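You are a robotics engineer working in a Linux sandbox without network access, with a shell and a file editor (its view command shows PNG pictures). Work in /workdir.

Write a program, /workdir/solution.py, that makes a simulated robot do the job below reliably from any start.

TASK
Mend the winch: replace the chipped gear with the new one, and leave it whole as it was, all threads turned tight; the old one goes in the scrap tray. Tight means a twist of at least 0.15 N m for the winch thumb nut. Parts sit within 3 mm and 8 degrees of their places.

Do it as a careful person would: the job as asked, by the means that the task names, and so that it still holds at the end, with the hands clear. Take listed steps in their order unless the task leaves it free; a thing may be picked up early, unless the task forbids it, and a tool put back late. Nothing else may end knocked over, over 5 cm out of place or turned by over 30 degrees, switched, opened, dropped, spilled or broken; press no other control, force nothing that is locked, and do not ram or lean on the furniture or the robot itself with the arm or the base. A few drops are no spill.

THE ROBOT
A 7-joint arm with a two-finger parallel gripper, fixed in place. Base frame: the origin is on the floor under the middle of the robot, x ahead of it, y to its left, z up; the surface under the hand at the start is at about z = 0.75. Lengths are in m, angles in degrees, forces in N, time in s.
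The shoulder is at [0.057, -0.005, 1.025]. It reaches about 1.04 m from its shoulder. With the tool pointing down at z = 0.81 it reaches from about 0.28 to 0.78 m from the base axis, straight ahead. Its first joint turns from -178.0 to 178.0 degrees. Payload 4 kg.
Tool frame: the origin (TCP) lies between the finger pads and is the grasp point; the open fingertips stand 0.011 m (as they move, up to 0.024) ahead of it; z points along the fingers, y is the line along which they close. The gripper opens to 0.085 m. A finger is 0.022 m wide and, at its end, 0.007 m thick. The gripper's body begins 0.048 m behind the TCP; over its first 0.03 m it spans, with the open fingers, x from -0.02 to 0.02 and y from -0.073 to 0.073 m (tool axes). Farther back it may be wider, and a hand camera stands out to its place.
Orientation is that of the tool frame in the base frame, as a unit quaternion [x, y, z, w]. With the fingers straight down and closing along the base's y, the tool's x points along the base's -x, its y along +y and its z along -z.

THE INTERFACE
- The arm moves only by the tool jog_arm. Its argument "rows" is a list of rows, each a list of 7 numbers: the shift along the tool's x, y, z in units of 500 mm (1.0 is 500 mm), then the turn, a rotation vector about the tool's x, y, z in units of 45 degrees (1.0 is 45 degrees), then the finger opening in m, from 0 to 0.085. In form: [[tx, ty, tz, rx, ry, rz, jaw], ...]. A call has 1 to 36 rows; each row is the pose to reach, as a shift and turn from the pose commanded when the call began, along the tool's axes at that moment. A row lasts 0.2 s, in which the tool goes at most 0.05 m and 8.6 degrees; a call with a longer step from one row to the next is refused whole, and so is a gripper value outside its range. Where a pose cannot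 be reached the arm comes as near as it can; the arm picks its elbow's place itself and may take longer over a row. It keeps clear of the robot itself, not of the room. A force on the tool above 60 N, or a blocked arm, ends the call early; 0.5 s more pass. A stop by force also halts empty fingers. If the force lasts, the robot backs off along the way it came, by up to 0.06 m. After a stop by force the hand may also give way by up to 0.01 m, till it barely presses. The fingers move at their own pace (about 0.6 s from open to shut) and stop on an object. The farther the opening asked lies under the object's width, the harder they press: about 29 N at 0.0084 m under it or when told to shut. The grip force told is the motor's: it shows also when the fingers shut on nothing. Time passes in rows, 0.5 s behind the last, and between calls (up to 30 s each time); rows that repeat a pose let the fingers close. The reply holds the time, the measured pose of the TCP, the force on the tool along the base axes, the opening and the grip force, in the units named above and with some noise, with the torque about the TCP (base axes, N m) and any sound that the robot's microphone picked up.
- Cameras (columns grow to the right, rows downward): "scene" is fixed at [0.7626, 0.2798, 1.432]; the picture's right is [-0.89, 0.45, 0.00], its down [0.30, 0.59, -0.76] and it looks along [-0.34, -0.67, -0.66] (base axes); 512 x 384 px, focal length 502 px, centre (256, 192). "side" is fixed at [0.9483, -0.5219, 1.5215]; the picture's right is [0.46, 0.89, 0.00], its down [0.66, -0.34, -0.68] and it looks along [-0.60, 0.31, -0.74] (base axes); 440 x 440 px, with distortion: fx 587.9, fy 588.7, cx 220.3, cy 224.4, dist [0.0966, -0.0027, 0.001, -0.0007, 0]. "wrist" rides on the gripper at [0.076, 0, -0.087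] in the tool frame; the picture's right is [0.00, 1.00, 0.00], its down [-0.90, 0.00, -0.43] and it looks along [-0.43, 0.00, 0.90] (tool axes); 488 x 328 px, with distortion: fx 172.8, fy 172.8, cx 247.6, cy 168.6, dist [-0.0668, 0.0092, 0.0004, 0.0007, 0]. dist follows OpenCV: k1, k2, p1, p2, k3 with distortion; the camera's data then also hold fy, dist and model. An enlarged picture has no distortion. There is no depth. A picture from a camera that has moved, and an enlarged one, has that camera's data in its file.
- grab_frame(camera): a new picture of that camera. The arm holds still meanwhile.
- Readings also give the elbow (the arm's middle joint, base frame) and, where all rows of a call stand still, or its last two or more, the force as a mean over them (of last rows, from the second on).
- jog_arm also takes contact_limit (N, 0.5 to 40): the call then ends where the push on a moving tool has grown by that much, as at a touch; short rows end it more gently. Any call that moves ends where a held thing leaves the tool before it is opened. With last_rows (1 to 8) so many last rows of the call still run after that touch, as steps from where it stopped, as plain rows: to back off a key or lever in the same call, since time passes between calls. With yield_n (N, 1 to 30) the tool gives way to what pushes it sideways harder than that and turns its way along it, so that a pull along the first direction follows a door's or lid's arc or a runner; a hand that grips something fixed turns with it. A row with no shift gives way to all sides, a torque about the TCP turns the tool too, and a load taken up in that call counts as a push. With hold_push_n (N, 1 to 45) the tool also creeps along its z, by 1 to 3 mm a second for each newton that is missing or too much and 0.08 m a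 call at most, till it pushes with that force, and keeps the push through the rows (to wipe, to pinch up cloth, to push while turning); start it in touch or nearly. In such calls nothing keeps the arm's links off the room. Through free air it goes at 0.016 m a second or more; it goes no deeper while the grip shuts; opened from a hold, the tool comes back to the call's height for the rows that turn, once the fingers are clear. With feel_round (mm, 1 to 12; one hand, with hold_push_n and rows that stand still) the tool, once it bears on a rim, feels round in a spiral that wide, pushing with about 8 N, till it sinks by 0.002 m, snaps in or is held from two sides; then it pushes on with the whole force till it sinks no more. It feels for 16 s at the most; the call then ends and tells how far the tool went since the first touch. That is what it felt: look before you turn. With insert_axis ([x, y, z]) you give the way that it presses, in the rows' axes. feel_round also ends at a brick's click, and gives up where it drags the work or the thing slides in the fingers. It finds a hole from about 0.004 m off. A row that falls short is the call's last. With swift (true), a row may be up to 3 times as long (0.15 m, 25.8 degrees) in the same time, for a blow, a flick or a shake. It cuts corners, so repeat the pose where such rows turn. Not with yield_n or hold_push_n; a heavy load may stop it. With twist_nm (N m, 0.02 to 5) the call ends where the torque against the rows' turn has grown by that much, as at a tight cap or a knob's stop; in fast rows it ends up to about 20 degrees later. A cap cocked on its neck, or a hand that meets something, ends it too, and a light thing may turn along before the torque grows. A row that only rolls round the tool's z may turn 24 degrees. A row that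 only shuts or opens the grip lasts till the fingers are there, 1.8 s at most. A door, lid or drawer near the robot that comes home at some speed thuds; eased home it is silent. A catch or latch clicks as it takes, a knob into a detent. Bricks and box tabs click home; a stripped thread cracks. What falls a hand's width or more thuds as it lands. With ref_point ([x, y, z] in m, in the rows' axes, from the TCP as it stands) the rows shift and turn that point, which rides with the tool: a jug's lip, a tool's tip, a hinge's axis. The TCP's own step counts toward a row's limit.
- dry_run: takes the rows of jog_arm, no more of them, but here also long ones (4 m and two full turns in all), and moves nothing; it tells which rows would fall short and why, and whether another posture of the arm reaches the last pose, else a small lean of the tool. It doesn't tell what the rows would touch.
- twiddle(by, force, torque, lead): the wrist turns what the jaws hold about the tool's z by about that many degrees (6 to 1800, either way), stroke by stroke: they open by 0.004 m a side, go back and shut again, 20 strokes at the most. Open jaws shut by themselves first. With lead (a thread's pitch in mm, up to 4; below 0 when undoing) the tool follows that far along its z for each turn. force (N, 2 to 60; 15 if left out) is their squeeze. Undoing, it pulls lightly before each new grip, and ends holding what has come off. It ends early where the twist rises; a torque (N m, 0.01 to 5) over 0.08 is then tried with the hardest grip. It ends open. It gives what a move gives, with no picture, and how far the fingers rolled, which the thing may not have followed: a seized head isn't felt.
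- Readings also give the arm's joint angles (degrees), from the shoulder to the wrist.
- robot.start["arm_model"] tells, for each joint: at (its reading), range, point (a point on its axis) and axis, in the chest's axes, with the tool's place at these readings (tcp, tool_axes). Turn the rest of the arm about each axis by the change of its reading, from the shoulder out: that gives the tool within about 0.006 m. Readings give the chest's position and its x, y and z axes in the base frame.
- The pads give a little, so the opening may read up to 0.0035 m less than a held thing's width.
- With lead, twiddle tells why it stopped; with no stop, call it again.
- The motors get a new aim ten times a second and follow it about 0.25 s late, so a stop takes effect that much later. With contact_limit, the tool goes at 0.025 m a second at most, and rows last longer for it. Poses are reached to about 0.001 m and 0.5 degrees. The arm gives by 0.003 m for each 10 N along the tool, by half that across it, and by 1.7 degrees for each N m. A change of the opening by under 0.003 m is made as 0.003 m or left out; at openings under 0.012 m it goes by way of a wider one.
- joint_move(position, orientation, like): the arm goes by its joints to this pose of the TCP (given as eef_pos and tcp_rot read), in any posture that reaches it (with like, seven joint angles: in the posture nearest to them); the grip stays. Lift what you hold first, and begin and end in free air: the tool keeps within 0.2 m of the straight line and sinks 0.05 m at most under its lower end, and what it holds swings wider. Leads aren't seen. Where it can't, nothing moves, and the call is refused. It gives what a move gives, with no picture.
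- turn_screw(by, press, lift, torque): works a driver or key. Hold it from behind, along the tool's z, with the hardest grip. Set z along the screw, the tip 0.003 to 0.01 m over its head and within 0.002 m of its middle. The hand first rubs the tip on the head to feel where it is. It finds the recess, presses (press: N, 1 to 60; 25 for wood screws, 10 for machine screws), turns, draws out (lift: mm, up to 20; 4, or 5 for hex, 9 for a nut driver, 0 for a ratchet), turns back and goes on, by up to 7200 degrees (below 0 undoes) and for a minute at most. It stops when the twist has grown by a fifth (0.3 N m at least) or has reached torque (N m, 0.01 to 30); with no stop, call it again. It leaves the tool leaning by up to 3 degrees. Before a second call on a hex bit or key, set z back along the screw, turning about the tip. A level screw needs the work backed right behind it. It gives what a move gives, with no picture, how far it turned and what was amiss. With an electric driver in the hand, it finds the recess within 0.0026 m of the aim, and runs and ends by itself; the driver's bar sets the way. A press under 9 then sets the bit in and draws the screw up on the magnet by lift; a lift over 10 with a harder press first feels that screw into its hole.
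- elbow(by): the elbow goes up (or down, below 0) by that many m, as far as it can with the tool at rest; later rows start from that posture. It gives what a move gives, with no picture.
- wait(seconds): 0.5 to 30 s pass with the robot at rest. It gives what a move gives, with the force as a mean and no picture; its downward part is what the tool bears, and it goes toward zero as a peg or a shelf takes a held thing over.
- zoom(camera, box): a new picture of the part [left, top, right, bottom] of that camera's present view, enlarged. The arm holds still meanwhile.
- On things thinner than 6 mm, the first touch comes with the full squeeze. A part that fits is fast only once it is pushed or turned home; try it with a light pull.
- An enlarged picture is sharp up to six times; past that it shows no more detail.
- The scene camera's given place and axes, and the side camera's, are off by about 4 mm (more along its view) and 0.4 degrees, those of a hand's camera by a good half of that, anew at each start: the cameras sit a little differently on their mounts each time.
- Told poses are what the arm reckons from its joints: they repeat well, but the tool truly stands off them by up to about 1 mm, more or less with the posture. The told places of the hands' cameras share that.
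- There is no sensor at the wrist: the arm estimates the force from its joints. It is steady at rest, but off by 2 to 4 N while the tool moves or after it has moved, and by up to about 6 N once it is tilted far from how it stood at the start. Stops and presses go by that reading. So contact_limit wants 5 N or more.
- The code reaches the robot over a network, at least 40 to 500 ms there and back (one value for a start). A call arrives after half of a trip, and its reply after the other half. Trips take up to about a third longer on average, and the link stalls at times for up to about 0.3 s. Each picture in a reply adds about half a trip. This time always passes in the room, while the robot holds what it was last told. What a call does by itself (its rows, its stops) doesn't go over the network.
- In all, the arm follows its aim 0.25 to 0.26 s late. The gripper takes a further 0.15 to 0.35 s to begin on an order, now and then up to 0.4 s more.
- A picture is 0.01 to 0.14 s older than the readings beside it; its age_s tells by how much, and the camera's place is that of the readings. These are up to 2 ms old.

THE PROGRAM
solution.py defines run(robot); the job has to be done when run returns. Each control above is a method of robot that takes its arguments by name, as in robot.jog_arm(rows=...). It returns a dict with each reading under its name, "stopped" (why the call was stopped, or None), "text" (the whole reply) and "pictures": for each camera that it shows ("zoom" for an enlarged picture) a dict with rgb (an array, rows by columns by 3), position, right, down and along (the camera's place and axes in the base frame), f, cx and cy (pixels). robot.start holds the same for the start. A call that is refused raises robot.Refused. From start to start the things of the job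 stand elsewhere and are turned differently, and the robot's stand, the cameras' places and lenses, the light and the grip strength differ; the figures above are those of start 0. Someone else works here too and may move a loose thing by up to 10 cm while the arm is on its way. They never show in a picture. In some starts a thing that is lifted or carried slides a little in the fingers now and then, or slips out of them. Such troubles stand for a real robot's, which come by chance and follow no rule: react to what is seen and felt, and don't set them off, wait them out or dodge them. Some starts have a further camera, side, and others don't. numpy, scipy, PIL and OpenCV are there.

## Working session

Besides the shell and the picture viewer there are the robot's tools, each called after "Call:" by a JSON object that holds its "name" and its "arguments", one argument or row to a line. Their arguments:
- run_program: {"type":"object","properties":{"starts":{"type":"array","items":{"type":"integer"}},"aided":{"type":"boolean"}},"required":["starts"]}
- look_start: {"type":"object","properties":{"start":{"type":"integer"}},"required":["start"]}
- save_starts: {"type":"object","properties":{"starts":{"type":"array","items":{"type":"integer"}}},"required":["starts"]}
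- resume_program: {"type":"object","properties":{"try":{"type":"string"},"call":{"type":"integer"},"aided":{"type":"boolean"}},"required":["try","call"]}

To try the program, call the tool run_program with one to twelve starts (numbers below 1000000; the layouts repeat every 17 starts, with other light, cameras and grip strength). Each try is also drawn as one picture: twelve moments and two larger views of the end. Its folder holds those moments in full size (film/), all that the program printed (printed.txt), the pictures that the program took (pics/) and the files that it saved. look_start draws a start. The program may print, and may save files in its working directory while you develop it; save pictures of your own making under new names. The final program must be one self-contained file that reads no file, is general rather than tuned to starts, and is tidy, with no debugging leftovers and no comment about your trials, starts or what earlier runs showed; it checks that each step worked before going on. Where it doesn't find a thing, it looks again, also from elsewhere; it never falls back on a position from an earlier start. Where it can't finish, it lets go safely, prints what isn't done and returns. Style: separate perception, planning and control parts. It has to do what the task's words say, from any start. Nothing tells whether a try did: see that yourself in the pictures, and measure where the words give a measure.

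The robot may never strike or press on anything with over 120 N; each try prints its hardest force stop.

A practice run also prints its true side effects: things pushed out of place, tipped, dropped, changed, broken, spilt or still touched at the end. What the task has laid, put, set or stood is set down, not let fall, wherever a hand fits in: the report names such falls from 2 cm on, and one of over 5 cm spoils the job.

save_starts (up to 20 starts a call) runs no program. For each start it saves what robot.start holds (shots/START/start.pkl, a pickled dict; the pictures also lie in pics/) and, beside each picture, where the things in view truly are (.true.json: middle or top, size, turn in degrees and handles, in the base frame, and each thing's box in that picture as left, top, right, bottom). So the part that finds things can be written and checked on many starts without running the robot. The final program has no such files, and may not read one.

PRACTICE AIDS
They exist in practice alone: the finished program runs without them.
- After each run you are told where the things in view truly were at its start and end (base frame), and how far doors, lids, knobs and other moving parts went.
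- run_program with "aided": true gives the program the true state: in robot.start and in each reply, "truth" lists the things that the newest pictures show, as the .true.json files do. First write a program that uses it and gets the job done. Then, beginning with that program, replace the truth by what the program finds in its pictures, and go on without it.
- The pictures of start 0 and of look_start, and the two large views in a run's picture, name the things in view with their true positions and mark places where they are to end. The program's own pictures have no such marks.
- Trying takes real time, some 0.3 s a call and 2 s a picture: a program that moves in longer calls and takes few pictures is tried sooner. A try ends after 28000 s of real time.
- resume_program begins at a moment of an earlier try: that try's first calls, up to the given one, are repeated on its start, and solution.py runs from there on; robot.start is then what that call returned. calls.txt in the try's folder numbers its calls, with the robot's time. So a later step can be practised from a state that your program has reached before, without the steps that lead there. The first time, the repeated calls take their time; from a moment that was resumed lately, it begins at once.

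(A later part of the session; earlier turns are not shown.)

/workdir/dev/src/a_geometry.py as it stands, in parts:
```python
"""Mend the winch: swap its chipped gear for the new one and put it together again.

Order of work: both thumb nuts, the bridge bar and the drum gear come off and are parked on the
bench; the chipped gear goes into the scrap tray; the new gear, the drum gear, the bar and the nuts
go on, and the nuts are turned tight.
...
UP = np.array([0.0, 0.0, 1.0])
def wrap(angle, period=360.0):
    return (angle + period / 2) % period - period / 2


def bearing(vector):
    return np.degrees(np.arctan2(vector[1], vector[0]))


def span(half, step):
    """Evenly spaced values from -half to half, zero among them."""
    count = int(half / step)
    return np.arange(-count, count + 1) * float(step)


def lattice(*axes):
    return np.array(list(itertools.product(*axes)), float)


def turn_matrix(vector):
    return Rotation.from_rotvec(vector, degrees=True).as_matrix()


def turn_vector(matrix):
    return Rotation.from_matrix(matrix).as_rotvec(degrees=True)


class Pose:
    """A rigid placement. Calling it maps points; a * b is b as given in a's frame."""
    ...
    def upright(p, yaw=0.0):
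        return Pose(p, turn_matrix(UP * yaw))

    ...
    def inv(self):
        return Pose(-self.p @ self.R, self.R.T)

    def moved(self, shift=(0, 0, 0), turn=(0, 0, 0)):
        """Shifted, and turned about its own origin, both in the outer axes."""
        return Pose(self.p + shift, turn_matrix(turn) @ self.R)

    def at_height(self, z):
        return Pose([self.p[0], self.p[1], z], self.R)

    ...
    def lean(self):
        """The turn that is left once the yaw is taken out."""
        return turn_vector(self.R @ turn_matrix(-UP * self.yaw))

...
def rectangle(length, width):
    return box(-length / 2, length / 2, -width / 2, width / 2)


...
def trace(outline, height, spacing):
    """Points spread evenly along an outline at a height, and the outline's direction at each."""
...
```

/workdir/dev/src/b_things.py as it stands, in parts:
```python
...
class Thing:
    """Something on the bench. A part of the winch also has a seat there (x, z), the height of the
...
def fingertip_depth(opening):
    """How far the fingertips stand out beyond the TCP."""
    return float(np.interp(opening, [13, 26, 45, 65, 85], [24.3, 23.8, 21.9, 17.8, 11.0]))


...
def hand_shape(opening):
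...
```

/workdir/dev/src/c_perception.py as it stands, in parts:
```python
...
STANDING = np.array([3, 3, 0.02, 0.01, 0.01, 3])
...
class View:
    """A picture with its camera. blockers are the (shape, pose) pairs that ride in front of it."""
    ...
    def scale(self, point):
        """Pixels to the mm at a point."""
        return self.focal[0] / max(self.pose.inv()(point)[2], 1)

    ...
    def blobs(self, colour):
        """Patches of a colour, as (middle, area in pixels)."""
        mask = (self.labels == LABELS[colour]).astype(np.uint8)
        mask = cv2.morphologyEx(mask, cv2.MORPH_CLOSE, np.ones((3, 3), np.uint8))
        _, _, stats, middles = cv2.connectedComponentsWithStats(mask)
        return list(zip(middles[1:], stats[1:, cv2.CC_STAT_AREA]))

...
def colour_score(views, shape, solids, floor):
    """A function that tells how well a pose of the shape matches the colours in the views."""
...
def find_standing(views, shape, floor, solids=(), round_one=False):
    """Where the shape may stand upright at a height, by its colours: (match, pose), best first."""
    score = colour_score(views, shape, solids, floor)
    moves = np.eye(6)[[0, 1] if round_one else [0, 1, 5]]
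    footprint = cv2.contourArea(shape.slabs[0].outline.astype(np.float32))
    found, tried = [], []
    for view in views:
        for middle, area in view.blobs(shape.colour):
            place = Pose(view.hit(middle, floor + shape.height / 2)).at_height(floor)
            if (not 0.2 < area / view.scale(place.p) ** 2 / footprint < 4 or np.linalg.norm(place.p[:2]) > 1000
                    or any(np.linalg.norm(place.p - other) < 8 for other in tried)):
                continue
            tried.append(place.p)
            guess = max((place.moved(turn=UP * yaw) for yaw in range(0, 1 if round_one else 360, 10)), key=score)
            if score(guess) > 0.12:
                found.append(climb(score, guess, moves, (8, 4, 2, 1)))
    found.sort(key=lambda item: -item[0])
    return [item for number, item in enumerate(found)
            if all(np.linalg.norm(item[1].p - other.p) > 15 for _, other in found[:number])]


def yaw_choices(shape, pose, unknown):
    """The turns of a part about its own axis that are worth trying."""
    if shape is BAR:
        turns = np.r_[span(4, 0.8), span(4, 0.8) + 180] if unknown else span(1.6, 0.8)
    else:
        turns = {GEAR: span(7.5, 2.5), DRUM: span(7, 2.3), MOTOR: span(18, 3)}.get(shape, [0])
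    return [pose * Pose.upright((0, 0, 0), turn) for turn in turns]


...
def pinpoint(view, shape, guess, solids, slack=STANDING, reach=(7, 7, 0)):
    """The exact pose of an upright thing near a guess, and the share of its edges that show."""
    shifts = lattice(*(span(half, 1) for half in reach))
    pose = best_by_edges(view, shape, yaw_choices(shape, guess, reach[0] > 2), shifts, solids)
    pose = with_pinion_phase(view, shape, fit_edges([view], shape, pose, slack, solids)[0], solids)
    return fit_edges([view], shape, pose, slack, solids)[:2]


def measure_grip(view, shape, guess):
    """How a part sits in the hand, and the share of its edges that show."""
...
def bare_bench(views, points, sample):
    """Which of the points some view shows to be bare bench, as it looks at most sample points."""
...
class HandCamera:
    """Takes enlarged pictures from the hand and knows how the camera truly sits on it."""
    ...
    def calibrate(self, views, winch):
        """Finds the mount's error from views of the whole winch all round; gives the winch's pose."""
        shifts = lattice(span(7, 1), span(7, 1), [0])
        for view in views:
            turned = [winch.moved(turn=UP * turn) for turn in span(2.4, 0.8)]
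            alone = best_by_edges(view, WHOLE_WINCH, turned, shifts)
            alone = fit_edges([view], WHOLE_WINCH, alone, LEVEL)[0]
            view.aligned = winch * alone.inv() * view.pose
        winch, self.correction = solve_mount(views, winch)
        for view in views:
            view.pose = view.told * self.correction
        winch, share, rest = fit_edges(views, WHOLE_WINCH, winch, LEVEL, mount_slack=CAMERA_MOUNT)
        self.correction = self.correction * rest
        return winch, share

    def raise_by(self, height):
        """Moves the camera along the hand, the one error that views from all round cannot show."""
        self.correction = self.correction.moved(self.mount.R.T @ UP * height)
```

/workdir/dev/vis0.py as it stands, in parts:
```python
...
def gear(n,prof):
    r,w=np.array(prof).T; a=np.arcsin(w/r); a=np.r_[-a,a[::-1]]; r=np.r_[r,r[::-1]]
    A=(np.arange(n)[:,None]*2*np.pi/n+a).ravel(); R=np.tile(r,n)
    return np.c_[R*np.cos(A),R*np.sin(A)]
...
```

```bash
cd /workdir/dev/src
python3 - <<'E'
s=open('c_perception.py').read()
a=s.index('        shifts = lattice(span(7, 1), span(7, 1), [0])\n        for view in views:')
b=s.index('        for view in views:\n            view.pose = view.told * self.correction')
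s=s[:a]+'''        apart = [pinpoint(view, WHOLE_WINCH, winch, (), LEVEL, (9, 9, 4))[0] for view in views]
        winch = Pose.upright(np.mean([pose.p for pose in apart], axis=0),
                             winch.yaw + np.mean([wrap(pose.yaw - winch.yaw) for pose in apart]))
        shifts = [(winch.p - pose.p) @ view.pose.R for pose, view in zip(apart, views)]
        self.correction = self.correction * Pose(np.mean(shifts, axis=0))
'''+s[b:]
s=s.replace('''    shifts = lattice(*(span(half, 1) for half in reach))
''','''    shifts = lattice(span(reach[0], 1), span(reach[1], 1), span(reach[2], 2))
''')
s=s.replace('''    if shape is BAR:
        turns = np.r_[span(4, 0.8), span(4, 0.8) + 180] if unknown else span(1.6, 0.8)
''','''    if shape is BAR and unknown:
        turns = np.r_[span(4, 0.8), span(4, 0.8) + 180]
    elif shape in (BAR, FRAME, WHOLE_WINCH):
        turns = span(2.4 if unknown else 0.8, 0.8)
''')
s=s.replace("turn_vector(self.R @ turn_matrix(-UP * self.yaw))","turn_vector(turn_matrix(-UP * self.yaw) @ self.R)")
open('c_perception.py','w').write(s)
s=open('a_geometry.py').read()
s=s.replace("turn_vector(self.R @ turn_matrix(-UP * self.yaw))","turn_vector(turn_matrix(-UP * self.yaw) @ self.R)").replace('The turn that is left once the yaw is taken out.','The turn that follows the yaw, in the axes that the yaw gives.')
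open('a_geometry.py','w').write(s)
E
cat > d_planning.py <<'E'

# ======================================================================================= planning

CARRY_HEIGHT = 116.0  # whatever travels stays this far over the bench
CLUTTER_HEIGHT = 110.0  # taken for everything on the bench that is not known
REACH = (330.0, 735.0)  # from the robot's axis, with the hand pointing down
WRIST_RANGE = 150.0
JAW_CLEARANCE = 14.0


def wrist_angle(hand):
    """About what the last joint reads at a pose of the hand."""
    return wrap(hand.yaw - bearing(hand.p))


def within_reach(point, spare=0.0):
    distance = np.linalg.norm(point[:2])
    return np.r_[point[:2] * np.clip(distance, REACH[0] + spare, REACH[1] - spare) / distance, point[2]]


class Bench:
    """What is known to be where."""

    CELL, HALF = 2.0, 340.0

    def __init__(self):
        self.z = BENCH_Z
        self.winch, self.tray = Thing("winch", FRAME), Thing("scrap tray", TRAY)
        self.motor = Thing("motor pinion", MOTOR, (MOTOR_X, DECK_Z))
        self.nuts = [Thing("thumb nut", NUT, (x, NUT_Z), STUD_TIP_Z, 25.7, 27.3) for x in STUDS_X]
        self.bar = Thing("bridge bar", BAR, (0, BAR_Z), STUD_TIP_Z, 20.0, 26.0)
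        self.drum = Thing("drum gear", DRUM, (DRUM_X, DECK_Z), SHAFT_TIP_Z, 23.8, 44.0)
        self.old, self.new = (Thing(name, GEAR, (GEAR_X, DECK_Z), SHAFT_TIP_Z, 11.8, 44.5)
                              for name in ("chipped gear", "new gear"))
        self.loose = [self.tray, self.new, self.old, self.drum, self.bar, *self.nuts]
        self.held = None
        self.origin = self.clutter = None

    def seat(self, part):
        return self.winch.pose * part.seat

    def set_whole_winch(self, pose):
        self.winch.pose, self.z = pose, pose.p[2]
        for part in (self.motor, self.old, self.drum, self.bar, *self.nuts):
            part.pose, part.mounted = self.seat(part), True

    def solids(self, *but):
        return [(thing.shape, thing.pose) for thing in (self.winch, self.motor, *self.loose)
                if thing.pose is not None and thing is not self.held and thing not in but]

    def around_winch(self):
        """Points on the bench close around the winch."""
        return self.winch.pose(np.vstack([trace(rectangle(168 + gap, 72 + gap), 0, 8)[0] for gap in (60, 110, 160)]))

    def cells(self, points):
        count = int(2 * self.HALF / self.CELL)
        return np.clip(np.round((points[..., :2] - self.origin) / self.CELL), 0, count - 1).astype(int)

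    def heights(self, solids):
        """How high the solids stand over each cell of the bench."""
        heights = np.zeros((int(2 * self.HALF / self.CELL),) * 2, np.float32)
        slabs = [pose(slab.corners) for shape, pose in solids for slab in shape.slabs]
        for corners in sorted(slabs, key=lambda corners: corners[:, 2].max()):
            hull = cv2.convexHull(self.cells(corners)[:, ::-1].astype(np.int32))
            cv2.fillConvexPoly(heights, hull, float(corners[:, 2].max() - self.z))
        return heights

    def map_clutter(self, views):
        """Marks all that is neither bare bench nor a known thing, the bench's edge included."""
        self.origin = self.winch.pose.p[:2] - self.HALF
        known = ndimage.binary_dilation(self.heights(self.solids()) > 0, iterations=9)
        cells = np.moveaxis(np.indices(known.shape), 0, -1)
        points = np.dstack([self.origin + cells * self.CELL, np.full(known.shape, self.z)])
        free = known | bare_bench(views, points, self.around_winch())
        free = ndimage.binary_opening(~ndimage.binary_opening(~free, np.ones((2, 2))), iterations=4)
        regions = ndimage.label(free)[0]
        self.clutter = regions != regions[tuple(self.cells(self.winch.pose.p))]


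class Room:
    """Tells how much room there is, sideways, around points over the bench."""

    LEVEL = 6.0

    def __init__(self, bench, *but):
        self.bench = bench
        heights = np.maximum(bench.heights(bench.solids(*but)), bench.clutter * CLUTTER_HEIGHT)
        self.gaps = np.stack([ndimage.distance_transform_edt(heights <= level + 0.5) * bench.CELL
                              for level in np.arange(0, CLUTTER_HEIGHT, self.LEVEL)]
                             + [np.full(heights.shape, 99.0)])

    def gap(self, points):
        """The least gap over the last axis of the points."""
        cells = self.bench.cells(points)
        levels = np.clip((points[..., 2] - self.bench.z - 2) // self.LEVEL, 0, len(self.gaps) - 1).astype(int)
        return self.gaps[levels, cells[..., 0], cells[..., 1]].min(-1)


def hand_skin(part):
    skin = np.vstack([hand_shape(round(part.width + JAW_CLEARANCE)).skin, CAMERA_HOUSING.skin])
    return skin[skin[:, 2] < 100]


def work_yaw(winch):
    """The hand's yaw for work on the winch: along it, the way round that suits the wrist."""
    return min((winch.yaw, winch.yaw + 180), key=lambda yaw: abs(wrist_angle(Pose.upright(winch.p, yaw))))


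def plan_grasp(bench, part):
    """The hand's pose for taking an upright part."""
    place, winch = part.pose(UP * part.grip_z), bench.winch.pose
    if part.mounted:
        return Pose.upright(place, work_yaw(winch))
    room, skin = Room(bench, part), hand_skin(part)
    yaws = part.pose.yaw + np.array([0, 180]) if part.shape is BAR else work_yaw(winch) + np.arange(0, 360, 15)

    def merit(hand):
        at_seat = winch.yaw + hand.yaw - part.pose.yaw if part.shape is BAR else work_yaw(winch)
        strain = max(abs(wrist_angle(hand)), abs(wrist_angle(Pose.upright(winch.p, at_seat))))
        return (min(room.gap(hand(skin)), 20) - 0.02 * abs(wrap(hand.yaw - work_yaw(winch)))
                - 2 * max(strain - WRIST_RANGE, 0))
    return max((Pose.upright(place, yaw) for yaw in yaws), key=merit)


def plan_parking(bench, part, grip):
    """Where to stand a held part: clear of everything, near the winch, with room for the hand."""
    room, winch = Room(bench), bench.winch.pose
    spots = winch(lattice(span(260, 13), span(260, 13), [0]))
    distances = np.linalg.norm(spots[:, :2], axis=1)
    spots = spots[(distances > REACH[0]) & (distances < REACH[1]) & (room.gap(spots[:, None]) > 20)]
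    foot = part.shape.skin[::3] * [1, 1, 0]
    choices = []
    for turn in range(-180, 180, 30):
        standing = Pose.upright((0, 0, 0), work_yaw(winch) + turn + grip.yaw)
        hand = standing * grip.inv()
        gaps = np.minimum(room.gap(spots[:, None] + standing(foot)), 45)
        hand_gaps = np.minimum(room.gap(spots[:, None] + hand(hand_skin(part)[::3])), 25)
        strain = np.abs(wrap(hand.yaw - bearing(spots.T)))
        merits = (gaps + hand_gaps - 0.12 * np.linalg.norm(spots - winch.p, axis=1) - 0.02 * abs(turn)
                  - 1000 * ((np.minimum(gaps, hand_gaps) < 8) | (strain > WRIST_RANGE)))
        choices += [(merit, Pose(spot, standing.R)) for merit, spot in zip(merits, spots) if merit > -500]
    return max(choices, key=lambda choice: choice[0])[1] if choices else None


def meshing_turn(gear, first_tooth, teeth, driver):
    """The least turn of a gear that brings a gap to the facing tooth of the pinion that drives it."""
    toward = bearing(gear.p - driver.p)
    tooth = wrap(driver.yaw - toward, 360 / PINION_TEETH)
    wanted = toward + 180 - tooth * PINION_TEETH / teeth + 180 / teeth
    return wrap(wanted - gear.yaw - first_tooth, 360 / teeth)


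def plan_seating(bench, part, grip):
    """The pose that a held part is to have on the winch."""
    seat = bench.seat(part)
    if part.shape is BAR:
        return seat
    pose = Pose.upright(seat.p, work_yaw(bench.winch.pose) + grip.yaw)
    if part.shape is GEAR:
        return pose.moved(turn=UP * meshing_turn(pose, WHEEL_FIRST_TOOTH, WHEEL_TEETH, bench.motor.pose))
    if part.shape is DRUM:
        return pose.moved(turn=UP * meshing_turn(pose, 0, DRUM_TEETH, bench.new.pose))
    return pose


def views_all_round(centre, first_yaw):
    """Four poses of the hand, a quarter turn apart, from which the camera looks down at a point."""
    centre = within_reach(centre, 20)
    hands = [Pose.upright(centre, first_yaw + turn) * Pose([-20, 0, 0]) for turn in (0, 90, 180, 270)]
    spare = max(0, max(abs(wrist_angle(hand)) for hand in hands) - WRIST_RANGE)
    if spare:
        return views_all_round(centre, first_yaw + 10)
    return sorted(hands, key=wrist_angle)

E
cat > e_control.py <<'E'

# ======================================================================================== control

class Trouble(Exception):
    """A step has not worked. It may be tried again after a fresh look."""


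class Arm:
    """Moves the hand. Every move is reckoned from the measured pose."""

    FLIP = np.array([1.0, -1.0, -1.0])  # between the hand's axes and the tool's

    def __init__(self, robot):
        self.robot, self.reading = robot, robot.start
        self.jaw = min(self.opening, 85.0)
        self.load_width = None

    @property
    def pose(self):
        axes = Rotation.from_quat(self.reading["tcp_rot"]).as_matrix() * self.FLIP
        return Pose(np.array(self.reading["eef_pos"]) * 1000, axes)

    @property
    def opening(self):
        return self.reading["opening"] * 1000

    @property
    def wrist(self):
        joint = self.reading["joint angles"][6]
        return joint + wrap(wrist_angle(self.pose) - joint)

    def _jog(self, steps, **options):
        """Runs (shift, turn) steps given in the hand's axes. True if nothing stopped them."""
        rows = [[*(self.FLIP * shift / 500).tolist(), *(self.FLIP * turn / 45).tolist(), self.jaw / 1000]
                for shift, turn in steps]
        self.reading = self.robot.jog_arm(rows=rows, **options)
        if self.load_width and self.opening < self.load_width - 4.5:
            self.load_width = None
            raise Trouble("the part has slipped out of the fingers")
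        return not self.reading["stopped"]

    def _glide(self, target, step, **options):
        while True:
            start = self.pose
            shift, lean = target.p - start.p, target.lean - start.lean
            turn = wrap(bearing(target.p) - bearing(start.p)) + wrist_angle(target) - self.wrist
            count = int(max(np.linalg.norm(shift) / step, (abs(turn) + np.linalg.norm(lean)) / 8)) + 1
            shares = np.arange(1, min(count, 36 if abs(turn) < 150 else 18) + 1) / count
            path = [start.inv() * Pose.upright(start.p + share * shift, start.yaw + share * turn)
                    * Pose().moved(turn=start.lean + share * lean) for share in shares]
            if not self._jog([(pose.p, turn_vector(pose.R)) for pose in path], **options):
                return False
            if len(shares) == count:
                return True

    def go(self, target, step=40.0):
        if not self._glide(target, step):
            raise Trouble(f"the arm was stopped: {self.reading['stopped']}")

    def settle(self, target):
        """Goes to a pose and takes out what is left of the error."""
        for _ in range(3):
            if np.linalg.norm(self.pose.p - target.p) < 0.25 and abs(wrap(self.pose.yaw - target.yaw)) < 0.2:
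                return
            self.go(target, 15)
        if np.linalg.norm(self.pose.p - target.p) > 3:
            raise Trouble("the arm cannot reach the pose")

    def feel(self, target, step=2.0, limit=7.0, near=0.0):
        """Goes toward a pose until the hand meets something. A stop farther from it than near has
        to repeat itself to count. Gives the distance that is left."""
        left = np.inf
        while not self._glide(target, step, contact_limit=limit):
            before, left = left, np.linalg.norm(self.pose.p - target.p)
            if left < near or before - left < 0.7:
                return left
        return 0.0

    def press(self, target, beyond=4.0):
        """Lowers the hand onto a pose. Gives how far above it, or below, the hand came to rest."""
        return self.feel(target.moved(-UP * beyond), near=beyond + 1.2) - beyond

    def set_jaw(self, opening):
        self.jaw, self.load_width = opening, None
        self._jog([(0 * UP, 0 * UP)])

    def roll(self, angle, jaw, step=23.0, **options):
        """Sets the fingers, then turns the hand about its own axis."""
        angles = np.linspace(0, angle, int(abs(angle) / step) + 2)
        self.jaw = jaw
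        return self._jog([(0 * UP, UP * angle) for angle in angles], **options)

    def twist_tight(self, torque):
        """Turns a nut home with the wrist. True once it resists with the torque."""
        self.reading = self.robot.twiddle(by=240, force=30, torque=torque, lead=THREAD_PITCH)
        self.jaw = min(self.opening, 85.0)
        return "rose to the torque" in (self.reading["stopped"] or "")


class Job:
    """The repair, step by step."""

    TRIES = 5
    STROKE = 2 * WRIST_RANGE
    TIGHT = 0.2  # N m, a third more than is asked for

    def __init__(self, robot):
        self.robot, self.arm, self.bench = robot, Arm(robot), Bench()
        self.camera = HandCamera(robot, self.arm)
        self.grip = None  # the held part's pose in the hand

    def steps(self):
        bench = self.bench
        return [("find the winch", self.find_winch), ("look over the bench", self.survey),
                *((f"take off the {part.name}", self.park, part) for part in (*bench.nuts, bench.bar, bench.drum)),
                ("put the chipped gear in the scrap tray", self.scrap),
                *((f"fit the {part.name}", self.fit, part) for part in (bench.new, bench.drum, bench.bar)),
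                *((f"screw the {nut.name} on tight", self.screw_on, nut) for nut in bench.nuts)]

    def run(self):
        steps = self.steps()
        while steps and self.attempt(*steps[0]):
            steps.pop(0)
        self.withdraw()
        print("Not done: " + "; ".join(step[0] for step in steps) if steps else "The winch is mended.")

    def attempt(self, name, action, *parts):
        for tries in range(self.TRIES):
            try:
                if tries:
                    self.recover()
                action(*parts)
                print(f"Done: {name}")
                return True
            except (Trouble, self.robot.Refused) as trouble:
                print(f"Trouble while trying to {name}: {trouble}")
        return False

    def recover(self):
        if self.bench.held and not self.arm.load_width:
            self.bench.held = None
        self.rise()
        if self.bench.clutter is not None:
            self.survey()

    def withdraw(self):
        """Sets down what is still held and takes the hand clear."""
        try:
            if self.bench.held and self.arm.load_width:
                self.rise()
                self.park(self.bench.held)
            self.arm.go(self.arm.pose.at_height(max(self.arm.pose.p[2], self.bench.z + 220)))
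        except (Trouble, self.robot.Refused) as trouble:
            print(f"Trouble while taking the hand clear: {trouble}")

    # ------------------------------------------------------------------------------- getting about

    def travel_height(self, hand):
        lowest = -fingertip_depth(0)
        if self.bench.held:
            lowest = min(lowest, (Pose(R=hand.R) * self.grip)(self.bench.held.shape.corners)[:, 2].min())
        return self.bench.z + CARRY_HEIGHT - lowest

    def rise(self):
        hand = self.arm.pose
        if hand.p[2] < self.travel_height(hand) - 2:
            self.arm.go(hand.at_height(self.travel_height(hand)), 25)

    def hover(self, hand):
        """Takes the hand to the travelling height over a pose."""
        self.rise()
        self.arm.go(hand.at_height(self.travel_height(hand)))

    # ------------------------------------------------------------------------------------- looking

    def look(self, points=None, margin=10):
        """A view from the hand, in which the held part counts as being in the way."""
        view = self.camera.look(points, margin)
        if self.bench.held:
            view.blockers.append((self.bench.held.shape, view.hand * self.grip))
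        return view

    def sight_winch(self):
        """A rough pose of the winch, from the fixed cameras or from wherever the hand has to go."""
        def rounds():
            yield [View(picture) for picture in self.robot.start["pictures"].values()]
            start = self.arm.pose
            for swing in (0, -40, -80, 40, 80):
                hand = Pose.upright((0, 0, 0), bearing(start.p) + swing) * Pose([500, 0, BENCH_Z + 330])
                self.arm.go(hand)
                yield [self.look(), View(self.robot.grab_frame(camera="scene")["pictures"]["scene"])]

        for views in rounds():
            found = [item for view in views for item in find_standing([view], WHOLE_WINCH, BENCH_Z)[:1]]
            for match, pose in sorted(found, key=lambda item: -item[0]):
                if match > 0.25:
                    self.arm.go(views_all_round(pose(UP * 210), pose.yaw)[0])
                    for match, pose in find_standing([self.look()], WHOLE_WINCH, BENCH_Z)[:1]:
                        if match > 0.4:
                            return pose
        raise Trouble("the winch is nowhere to be seen")

    def find_winch(self):
        """Finds the winch, calibrates the hand camera on it and feels how high it stands."""
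        winch, views = self.sight_winch(), []
        for hand in views_all_round(winch(UP * 175), winch.yaw):
            self.arm.go(hand)
            views.append(self.look(winch(WHOLE_WINCH.corners), 12))
        winch, share = self.camera.calibrate(views, winch)
        if share < 0.45:
            raise Trouble("the winch does not show clearly")
        touching = Pose.upright(winch(UP * (NUT_Z + fingertip_depth(0))), work_yaw(winch))
        self.arm.jaw = 0
        self.arm.go(touching.moved(UP * 45))
        self.arm.settle(touching.moved(UP * 10))
        error = self.arm.press(touching, 10)
        if abs(error) > 9:
            raise Trouble("the fingers did not meet the bar where it was seen")
        self.camera.raise_by(error)
        self.bench.set_whole_winch(winch.moved(UP * error))

    def survey(self):
        """Looks for everything that is off the winch, and maps the free parts of the bench."""
        bench, views = self.bench, []
        sought = [thing for thing in bench.loose if not thing.mounted and thing is not bench.held]
        if not bench.held:
            self.arm.jaw = 85
        for offset in ([0, 0, 210], [170, 0, 260], [-170, 0, 260], [0, 120, 300], [0, -120, 300]):
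            hands = views_all_round(bench.winch.pose(offset), bench.winch.pose.yaw)
            self.rise()
            for hand in hands if self.arm.wrist < 0 else hands[::-1]:
                self.arm.go(hand)
                views.append(self.look())
            missing = self.place_things(views[-4:], sought)
            if not missing:
                return bench.map_clutter(views)
            sought = missing
        raise Trouble("cannot see the " + " nor the ".join(thing.name for thing in sought))

    def place_things(self, views, things):
        """Gives each of the things the nearest pose at which its like shows. Returns the rest."""
        bench, missing = self.bench, []
        for shape in dict.fromkeys(thing.shape for thing in things):
            alike = [thing for thing in things if thing.shape is shape]
            found = find_standing(views, shape, bench.z, bench.solids(*things), shape in (NUT, GEAR, DRUM))
            print('   found',alike[0].name,[(round(m,2),p.p.round(0),round(p.yaw)) for m,p in found[:4]])
            poses = [pose for match, pose in found[:len(alike)] if match > 0.55]
            while alike and poses:
                thing, pose = min(itertools.product(alike, poses), key=lambda pair: np.linalg.norm(
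                    pair[1].p - (pair[0].pose or bench.winch.pose).p))
                thing.pose = pose
                alike.remove(thing)
                poses.remove(pose)
            missing += alike
        return missing

    def locate_winch(self):
        """Measures the winch anew, since the arm's own errors change with its posture."""
        bench = self.bench
        view = self.look(bench.winch.pose(FRAME.corners), 5)
        pose, share = pinpoint(view, FRAME, bench.winch.pose, bench.solids(bench.winch), NEARLY_KNOWN, (2, 2, 0))
        print('   winch',pose.p.round(2),round(pose.yaw,2),round(share,2))
        if share < 0.4:
            raise Trouble("the winch does not show clearly")
        bench.winch.pose = pose

    def locate(self, part):
        """Measures a part from over it."""
        view = self.look(part.pose(part.shape.corners), 12)
        reach = (2, 2, 0) if part.mounted else (7, 7, 0)
        pose, share = pinpoint(view, part.shape, part.pose, self.bench.solids(part), STANDING, reach)
        print('   locate',part.name,pose.p.round(2),round(pose.yaw,2),round(share,2),round(colour_score([view],part.shape,self.bench.solids(part),pose.p[2])(pose),2))
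        if share < 0.45:
            raise Trouble(f"the {part.name} is not where it was")
        part.pose = pose

    def check_grip(self):
        """Measures how the held part sits in the fingers now."""
        part = self.bench.held
        view = self.camera.look((self.arm.pose * self.grip)(part.shape.corners), 10)
        grip, share = measure_grip(view, part.shape, self.grip)
        print('   grip',part.name,self.grip.p.round(2),'->',grip.p.round(2),grip.lean.round(2),round(grip.yaw,2),round(share,2))
        if share < 0.45:
            raise Trouble(f"the {part.name} does not show clearly in the fingers")
        self.grip = grip

    # ------------------------------------------------------------------------- taking and leaving

    def take(self, part):
        """Finds a part, takes it up, unscrewing it if need be, and lifts it clear."""
        bench, arm = self.bench, self.arm
        if bench.held is part:
            return
        arm.jaw = part.width + JAW_CLEARANCE
        self.hover(plan_grasp(bench, part))
        self.locate(part)
        hand = plan_grasp(bench, part)
        if abs(wrap(hand.yaw - arm.pose.yaw)) > 8:
            self.hover(hand)
        if arm.feel(hand.moved(UP * 3), 5, 9) > 1:
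            raise Trouble(f"something is in the way of the fingers at the {part.name}")
        arm.settle(hand)
        if part.shape is NUT and part.mounted:
            self.unscrew(part, hand.p)
        else:
            arm.set_jaw(0)
        if abs(arm.opening - part.width) > 3.5:
            arm.set_jaw(part.width + JAW_CLEARANCE)
            raise Trouble(f"the fingers did not close on the {part.name}")
        grip = arm.pose.inv() * part.pose
        self.grip = Pose.upright(grip.p * [1, 0, 1], grip.yaw)
        bench.held, arm.load_width = part, part.width
        if part.mounted:
            part.mounted = False
            if arm.feel(arm.pose.moved(UP * (bench.z + part.pin_z + 3 - part.pose.p[2])), 5, 16) > 2:
                part.mounted = True
                arm.press(hand)
                self.let_go()
                raise Trouble(f"the {part.name} sticks on the winch")
        self.rise()

    def let_go(self):
        part = self.bench.held
        part.pose, self.bench.held = self.arm.pose * self.grip, None
        self.arm.set_jaw(part.width + JAW_CLEARANCE)

    def stand(self, pose):
        """From over it, stands the held part at a pose and lets go."""
        self.check_grip()
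        hand = pose * self.grip.inv()
        self.hover(hand)
        gap = self.arm.feel(hand.moved(UP * 8), 5, 9) or self.arm.press(hand, 6)
        print('   gap',gap)
        if not -5.9 < gap < 3:
            raise Trouble(f"the {self.bench.held.name} did not come to rest where it should")
        part = self.bench.held
        self.let_go()
        part.pose = Pose.upright(part.pose.at_height(pose.p[2]).p, part.pose.yaw)
        self.rise()

    def park(self, part):
        self.take(part)
        spot = plan_parking(self.bench, part, self.grip)
        if spot is None:
            raise Trouble("there is no free place on the bench")
        self.hover(spot * self.grip.inv())
        self.stand(spot)

    def scrap(self):
        bench = self.bench
        self.take(bench.old)
        for _ in range(3):
            spot = Pose.upright(bench.tray.pose(UP * TRAY_FLOOR), self.arm.pose.yaw + self.grip.yaw)
            self.hover(spot * self.grip.inv())
            found = find_standing([self.look()], TRAY, bench.z, bench.solids(bench.tray))
            print('   tray',[(round(m,2),p.p.round(0),round(p.yaw)) for m,p in found[:4]])
            if not found or found[0][0] < 0.55:
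                raise Trouble("the scrap tray is not where it was")
            moved, bench.tray.pose = np.linalg.norm(found[0][1].p - bench.tray.pose.p), found[0][1]
            if moved < 10:
                return self.stand(Pose(bench.tray.pose(UP * TRAY_FLOOR), spot.R))
        raise Trouble("the scrap tray does not stay put")

    # ------------------------------------------------------------------------- work on the winch

    def fit(self, part):
        """Puts a part over its pin and lowers it till it is seated or, a nut, meets the thread."""
        bench, arm = self.bench, self.arm
        if part.shape is GEAR and bench.held is None:
            self.hover(Pose.upright(bench.seat(part).p, work_yaw(bench.winch.pose)))
            self.locate(bench.motor)
        self.take(part)
        rest = THREAD_TURNS * THREAD_PITCH if part.shape is NUT else 0
        clear = part.pin_z - part.seat.p[2] + 3
        for _ in range(3):
            self.hover(plan_seating(bench, part, self.grip) * self.grip.inv())
            self.locate_winch()
            self.check_grip()
            hand = plan_seating(bench, part, self.grip) * self.grip.inv()
            arm.go(hand.moved(UP * (clear + 8)), 15)
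            arm.settle(hand.moved(UP * clear))
            gap = arm.press(hand.moved(UP * rest))
            print('   gap',gap)
            if part.shape in (GEAR, DRUM) and 2 < gap < 12:
                gap = self.ease_into_mesh(hand)
                print('   gap after easing',gap)
            if gap < 2:
                self.let_go()
                part.mounted = True
                part.pose = Pose.upright(bench.seat(part)(UP * rest), part.pose.yaw)
                if part.shape is not NUT:
                    self.rise()
                    self.locate(part)
                return
            arm.feel(arm.pose.at_height(hand.p[2] + clear), 5, 16)
        raise Trouble(f"the {part.name} does not go on")

    def ease_into_mesh(self, hand):
        """Turns a gear that rests on the teeth of its mate, pushing lightly, till it drops in."""
        self.arm.roll(16, 0, 1.5, hold_push_n=4)
        return self.arm.press(Pose(hand.p, self.arm.pose.R))

    def stroke(self, centre, angle):
        """Grips a nut at one end of the wrist's range and turns it; the fingers stay shut."""
        arm, start = self.arm, -np.sign(angle) * WRIST_RANGE
        hand = Pose.upright(centre, bearing(centre) + start)
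        arm.roll(start - arm.wrist, NUT.radius * 2 + JAW_CLEARANCE)
        arm.go(hand)
        if not arm.roll(angle, 0) or abs(arm.opening - 2 * NUT.radius) > 3.5:
            arm.set_jaw(NUT.radius * 2 + JAW_CLEARANCE)
            raise Trouble("the fingers could not turn the nut")

    def unscrew(self, nut, centre):
        """Turns a nut till a light pull shows it to be off the thread, and keeps hold of it."""
        arm, lead = self.arm, THREAD_PITCH * self.STROKE / 360
        left = THREAD_TURNS * THREAD_PITCH - (nut.pose.p[2] - self.bench.seat(nut).p[2])
        risen = 0.0
        for _ in range(int(max(left, 0) / lead) + 5):
            self.stroke(centre + UP * risen, self.STROKE)
            risen = min(risen + lead, left)
            if risen == left:
                before = arm.pose
                arm.go(before.moved(UP * 3))
                print('   pull',arm.pose.p[2]-before.p[2],arm.reading['force'])
                if arm.pose.p[2] - before.p[2] > 1.7:
                    nut.pose = Pose(arm.pose.p - UP * nut.grip_z, nut.pose.R)
                    return
                arm.go(arm.pose.moved(-UP * 3))
        arm.set_jaw(nut.width + JAW_CLEARANCE)
        raise Trouble("the nut does not come off")

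    def screw_on(self, nut):
        bench, arm = self.bench, self.arm
        if not nut.mounted:
            self.fit(nut)
        centre = bench.seat(nut)(UP * nut.grip_z)
        arm.go(Pose.upright(centre + UP * THREAD_TURNS * THREAD_PITCH, arm.pose.yaw))
        for left in np.arange(THREAD_TURNS * 360, 0, -self.STROKE):
            self.stroke(centre + UP * (left / 360 * THREAD_PITCH - 0.4), -min(self.STROKE, left + 60))
        arm.set_jaw(nut.width + JAW_CLEARANCE)
        arm.settle(Pose.upright(centre, bearing(centre) + 30))
        tight = arm.twist_tight(self.TIGHT)
        print('   twiddle',arm.reading['text'].split('chest axes')[1][50:])
        nut.pose = bench.seat(nut)
        arm.set_jaw(nut.width + JAW_CLEARANCE)
        self.rise()
        if not tight:
            raise Trouble("the nut is not tight")


def run(robot):
    Job(robot).run()
E
sed -i 's/^ONLY_TURNED = .*/NEARLY_KNOWN = np.array([1.5, 1.5, 0.3, 0.01, 0.01, 0.5])/' c_perception.py
cat > z_footer.py <<'E'


# ---- development logging
import pickle as _pickle, traceback as _tb
class _Rec:
    def __init__(s, robot):
        s._r = robot; s.start = robot.start; s.Refused = robot.Refused; s._f = open('log.pkl', 'wb'); s._n = 0
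        _pickle.dump(('start', {}, robot.start), s._f)
    def __getattr__(s, name):
        def call(**kw):
            r = getattr(s._r, name)(**kw); s._n += 1
            _pickle.dump((name, kw, r), s._f); s._f.flush()
            if r.get('stopped') and 'contact_limit' not in kw or 'left' in (r.get('stopped') or '') or r.get('sound') or 'heard' in r['text']:
                print('   ! call', s._n, name, r.get('stopped'), r.get('sound'))
            return r
        return call
_run = run
def run(robot):
    np.set_printoptions(suppress=True, precision=2)
    try: _run(_Rec(robot))
    except Exception: print(_tb.format_exc())
E
cat > ../build.sh <<'E'
#!/bin/bash
cd /workdir/dev/src
cat a_*.py b_*.py c_*.py d_*.py e_*.py > ../main.py
if [ "$1" = clean ]; then cp ../main.py /workdir/solution.py; else cat ../main.py z_footer.py > /workdir/solution.py; fi
python3 -m pyflakes ../main.py 2>/dev/null; python3 -c "import ast;ast.parse(open('/workdir/solution.py').read())"
E
chmod +x ../build.sh; ../build.sh
cd /workdir; cat > dev/t4.py <<'E'
import sys,pickle,json,glob,time; sys.path.insert(0,'dev')
from main import *
np.set_printoptions(precision=1,suppress=True)
for s in range(17):
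    d=pickle.load(open(f'shots/{s}/start.pkl','rb'))
    T={}
    for f in glob.glob(f'shots/{s}/pics/*.true.json'):
        for t in json.load(open(f))['things']: T[t['name']]=t
    b=T['bridge bar']; out=[]; t0=time.time()
    for cam,p in d['pictures'].items():
        F=find_standing([View(p)],WHOLE_WINCH,750)
        out.append(f"{cam}: "+' '.join(f"[{m:.2f} {np.linalg.norm(q.p[:2]-np.array(b['centre'][:2])*1000):.0f}mm {wrap(q.yaw-b['yaw']):.0f}]" for m,q in F[:2]))
    print(s,' | '.join(out),'%.1fs'%(time.time()-t0))
E
python3 dev/t4.py
```

```text
0 scene:  | wrist:  | side:  0.2s
1 scene:  | wrist:  | side: [0.64 2mm -180] 0.3s
2 scene: [0.12 31mm 150] | wrist:  | side:  0.3s
3 scene:  | wrist:  | side:  0.2s
4 scene:  | wrist:  | side:  0.3s
5 scene: [0.41 3mm 0] | wrist:  | side:  0.3s
6 scene:  | wrist:  | side: [0.60 6mm 177] 0.4s
7 scene:  | wrist:  | side: [0.28 47mm 1] 0.2s
8 scene:  | wrist:  | side:  0.2s
9 scene:  | wrist:  | side:  0.2s
10 scene:  | wrist:  | side:  0.2s
11 scene: [0.14 35mm -150] | wrist:  | side:  0.3s
12 scene:  | wrist:  | side:  0.2s
13 scene:  | wrist:  | side: [0.69 5mm -180] 0.3s
14 scene:  | wrist:  | side:  0.2s
15 scene:  | wrist:  | side:  0.2s
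16 scene:  | wrist:  | side: [0.42 6mm 0] 0.2s
```

```bash
cd /workdir; cat > dev/lab.py <<'E'
import numpy as np,cv2
PAL=np.array([[0,0,0],[0,0,255],[0,128,255],[0,255,255],[0,200,0],[255,80,0],[255,255,255]],np.uint8)
def lab(v): return np.hstack([v.rgb[...,::-1],PAL[v.labels]])
def grid(ims,cols,out='v/m.png'):
    H=max(i.shape[0] for i in ims);W=max(i.shape[1] for i in ims)
    T=[cv2.copyMakeBorder(i,0,H-i.shape[0],0,W-i.shape[1],0) for i in ims]
    while len(T)%cols:T.append(T[0]*0)
    cv2.imwrite(out,np.vstack([np.hstack(T[k:k+cols]) for k in range(0,len(T),cols)]))
E
python3 - <<'E'
import sys,pickle; sys.path.insert(0,'dev')
from main import *; from lab import *
ims=[]
for s in (0,3,4,8):
    d=pickle.load(open(f'shots/{s}/start.pkl','rb'))
    for c in ('scene','wrist'):
        v=View(d['pictures'][c]); ims.append(lab(v))
        print(s,c,[(m.round(),a,round(a/v.scale(v.hit(m,795))**2/12000,2)) for m,a in v.blobs('blue') if a>60])
grid(ims,2)
E
```

```text
0 scene [(array([103.,  89.]), np.int32(1560), np.float64(0.83)), (array([155., 101.]), np.int32(181), np.float64(0.09)), (array([126., 130.]), np.int32(91), np.float64(0.04)), (array([191., 264.]), np.int32(1899), np.float64(0.43))]
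0 wrist [(array([ 20., 159.]), np.int32(375), np.float64(0.14)), (array([ 61., 183.]), np.int32(148), np.float64(0.06)), (array([252., 198.]), np.int32(901), np.float64(0.41)), (array([ 18., 206.]), np.int32(1616), np.float64(0.78)), (array([ 85., 200.]), np.int32(121), np.float64(0.06))]
3 scene [(array([498., 161.]), np.int32(73), np.float64(0.03)), (array([499., 170.]), np.int32(61), np.float64(0.02)), (array([347., 257.]), np.int32(1843), np.float64(0.45))]
3 wrist [(array([64., 25.]), np.int32(1563), np.float64(0.39))]
4 scene [(array([ 12., 126.]), np.int32(377), np.float64(0.16)), (array([ 41., 146.]), np.int32(577), np.float64(0.22)), (array([158., 275.]), np.int32(2068), np.float64(0.41))]
4 wrist [(array([219., 141.]), np.int32(760), np.float64(0.26)), (array([ 54., 112.]), np.int32(113), np.float64(0.03)), (array([196., 165.]), np.int32(94), np.float64(0.04))]
8 scene [(array([39.,  7.]), np.int32(91), np.float64(0.15)), (array([356., 218.]), np.int32(127), np.float64(0.04)), (array([360., 255.]), np.int32(1524), np.float64(0.4))]
8 wrist [(array([ 21., 113.]), np.int32(273), np.float64(0.1)), (array([174., 139.]), np.int32(1072), np.float64(0.44)), (array([ 41., 200.]), np.int32(129), np.float64(0.07)), (array([ 16., 215.]), np.int32(674), np.float64(0.42)), (array([  5., 277.]), np.int32(90), np.float64(0.09))]
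```

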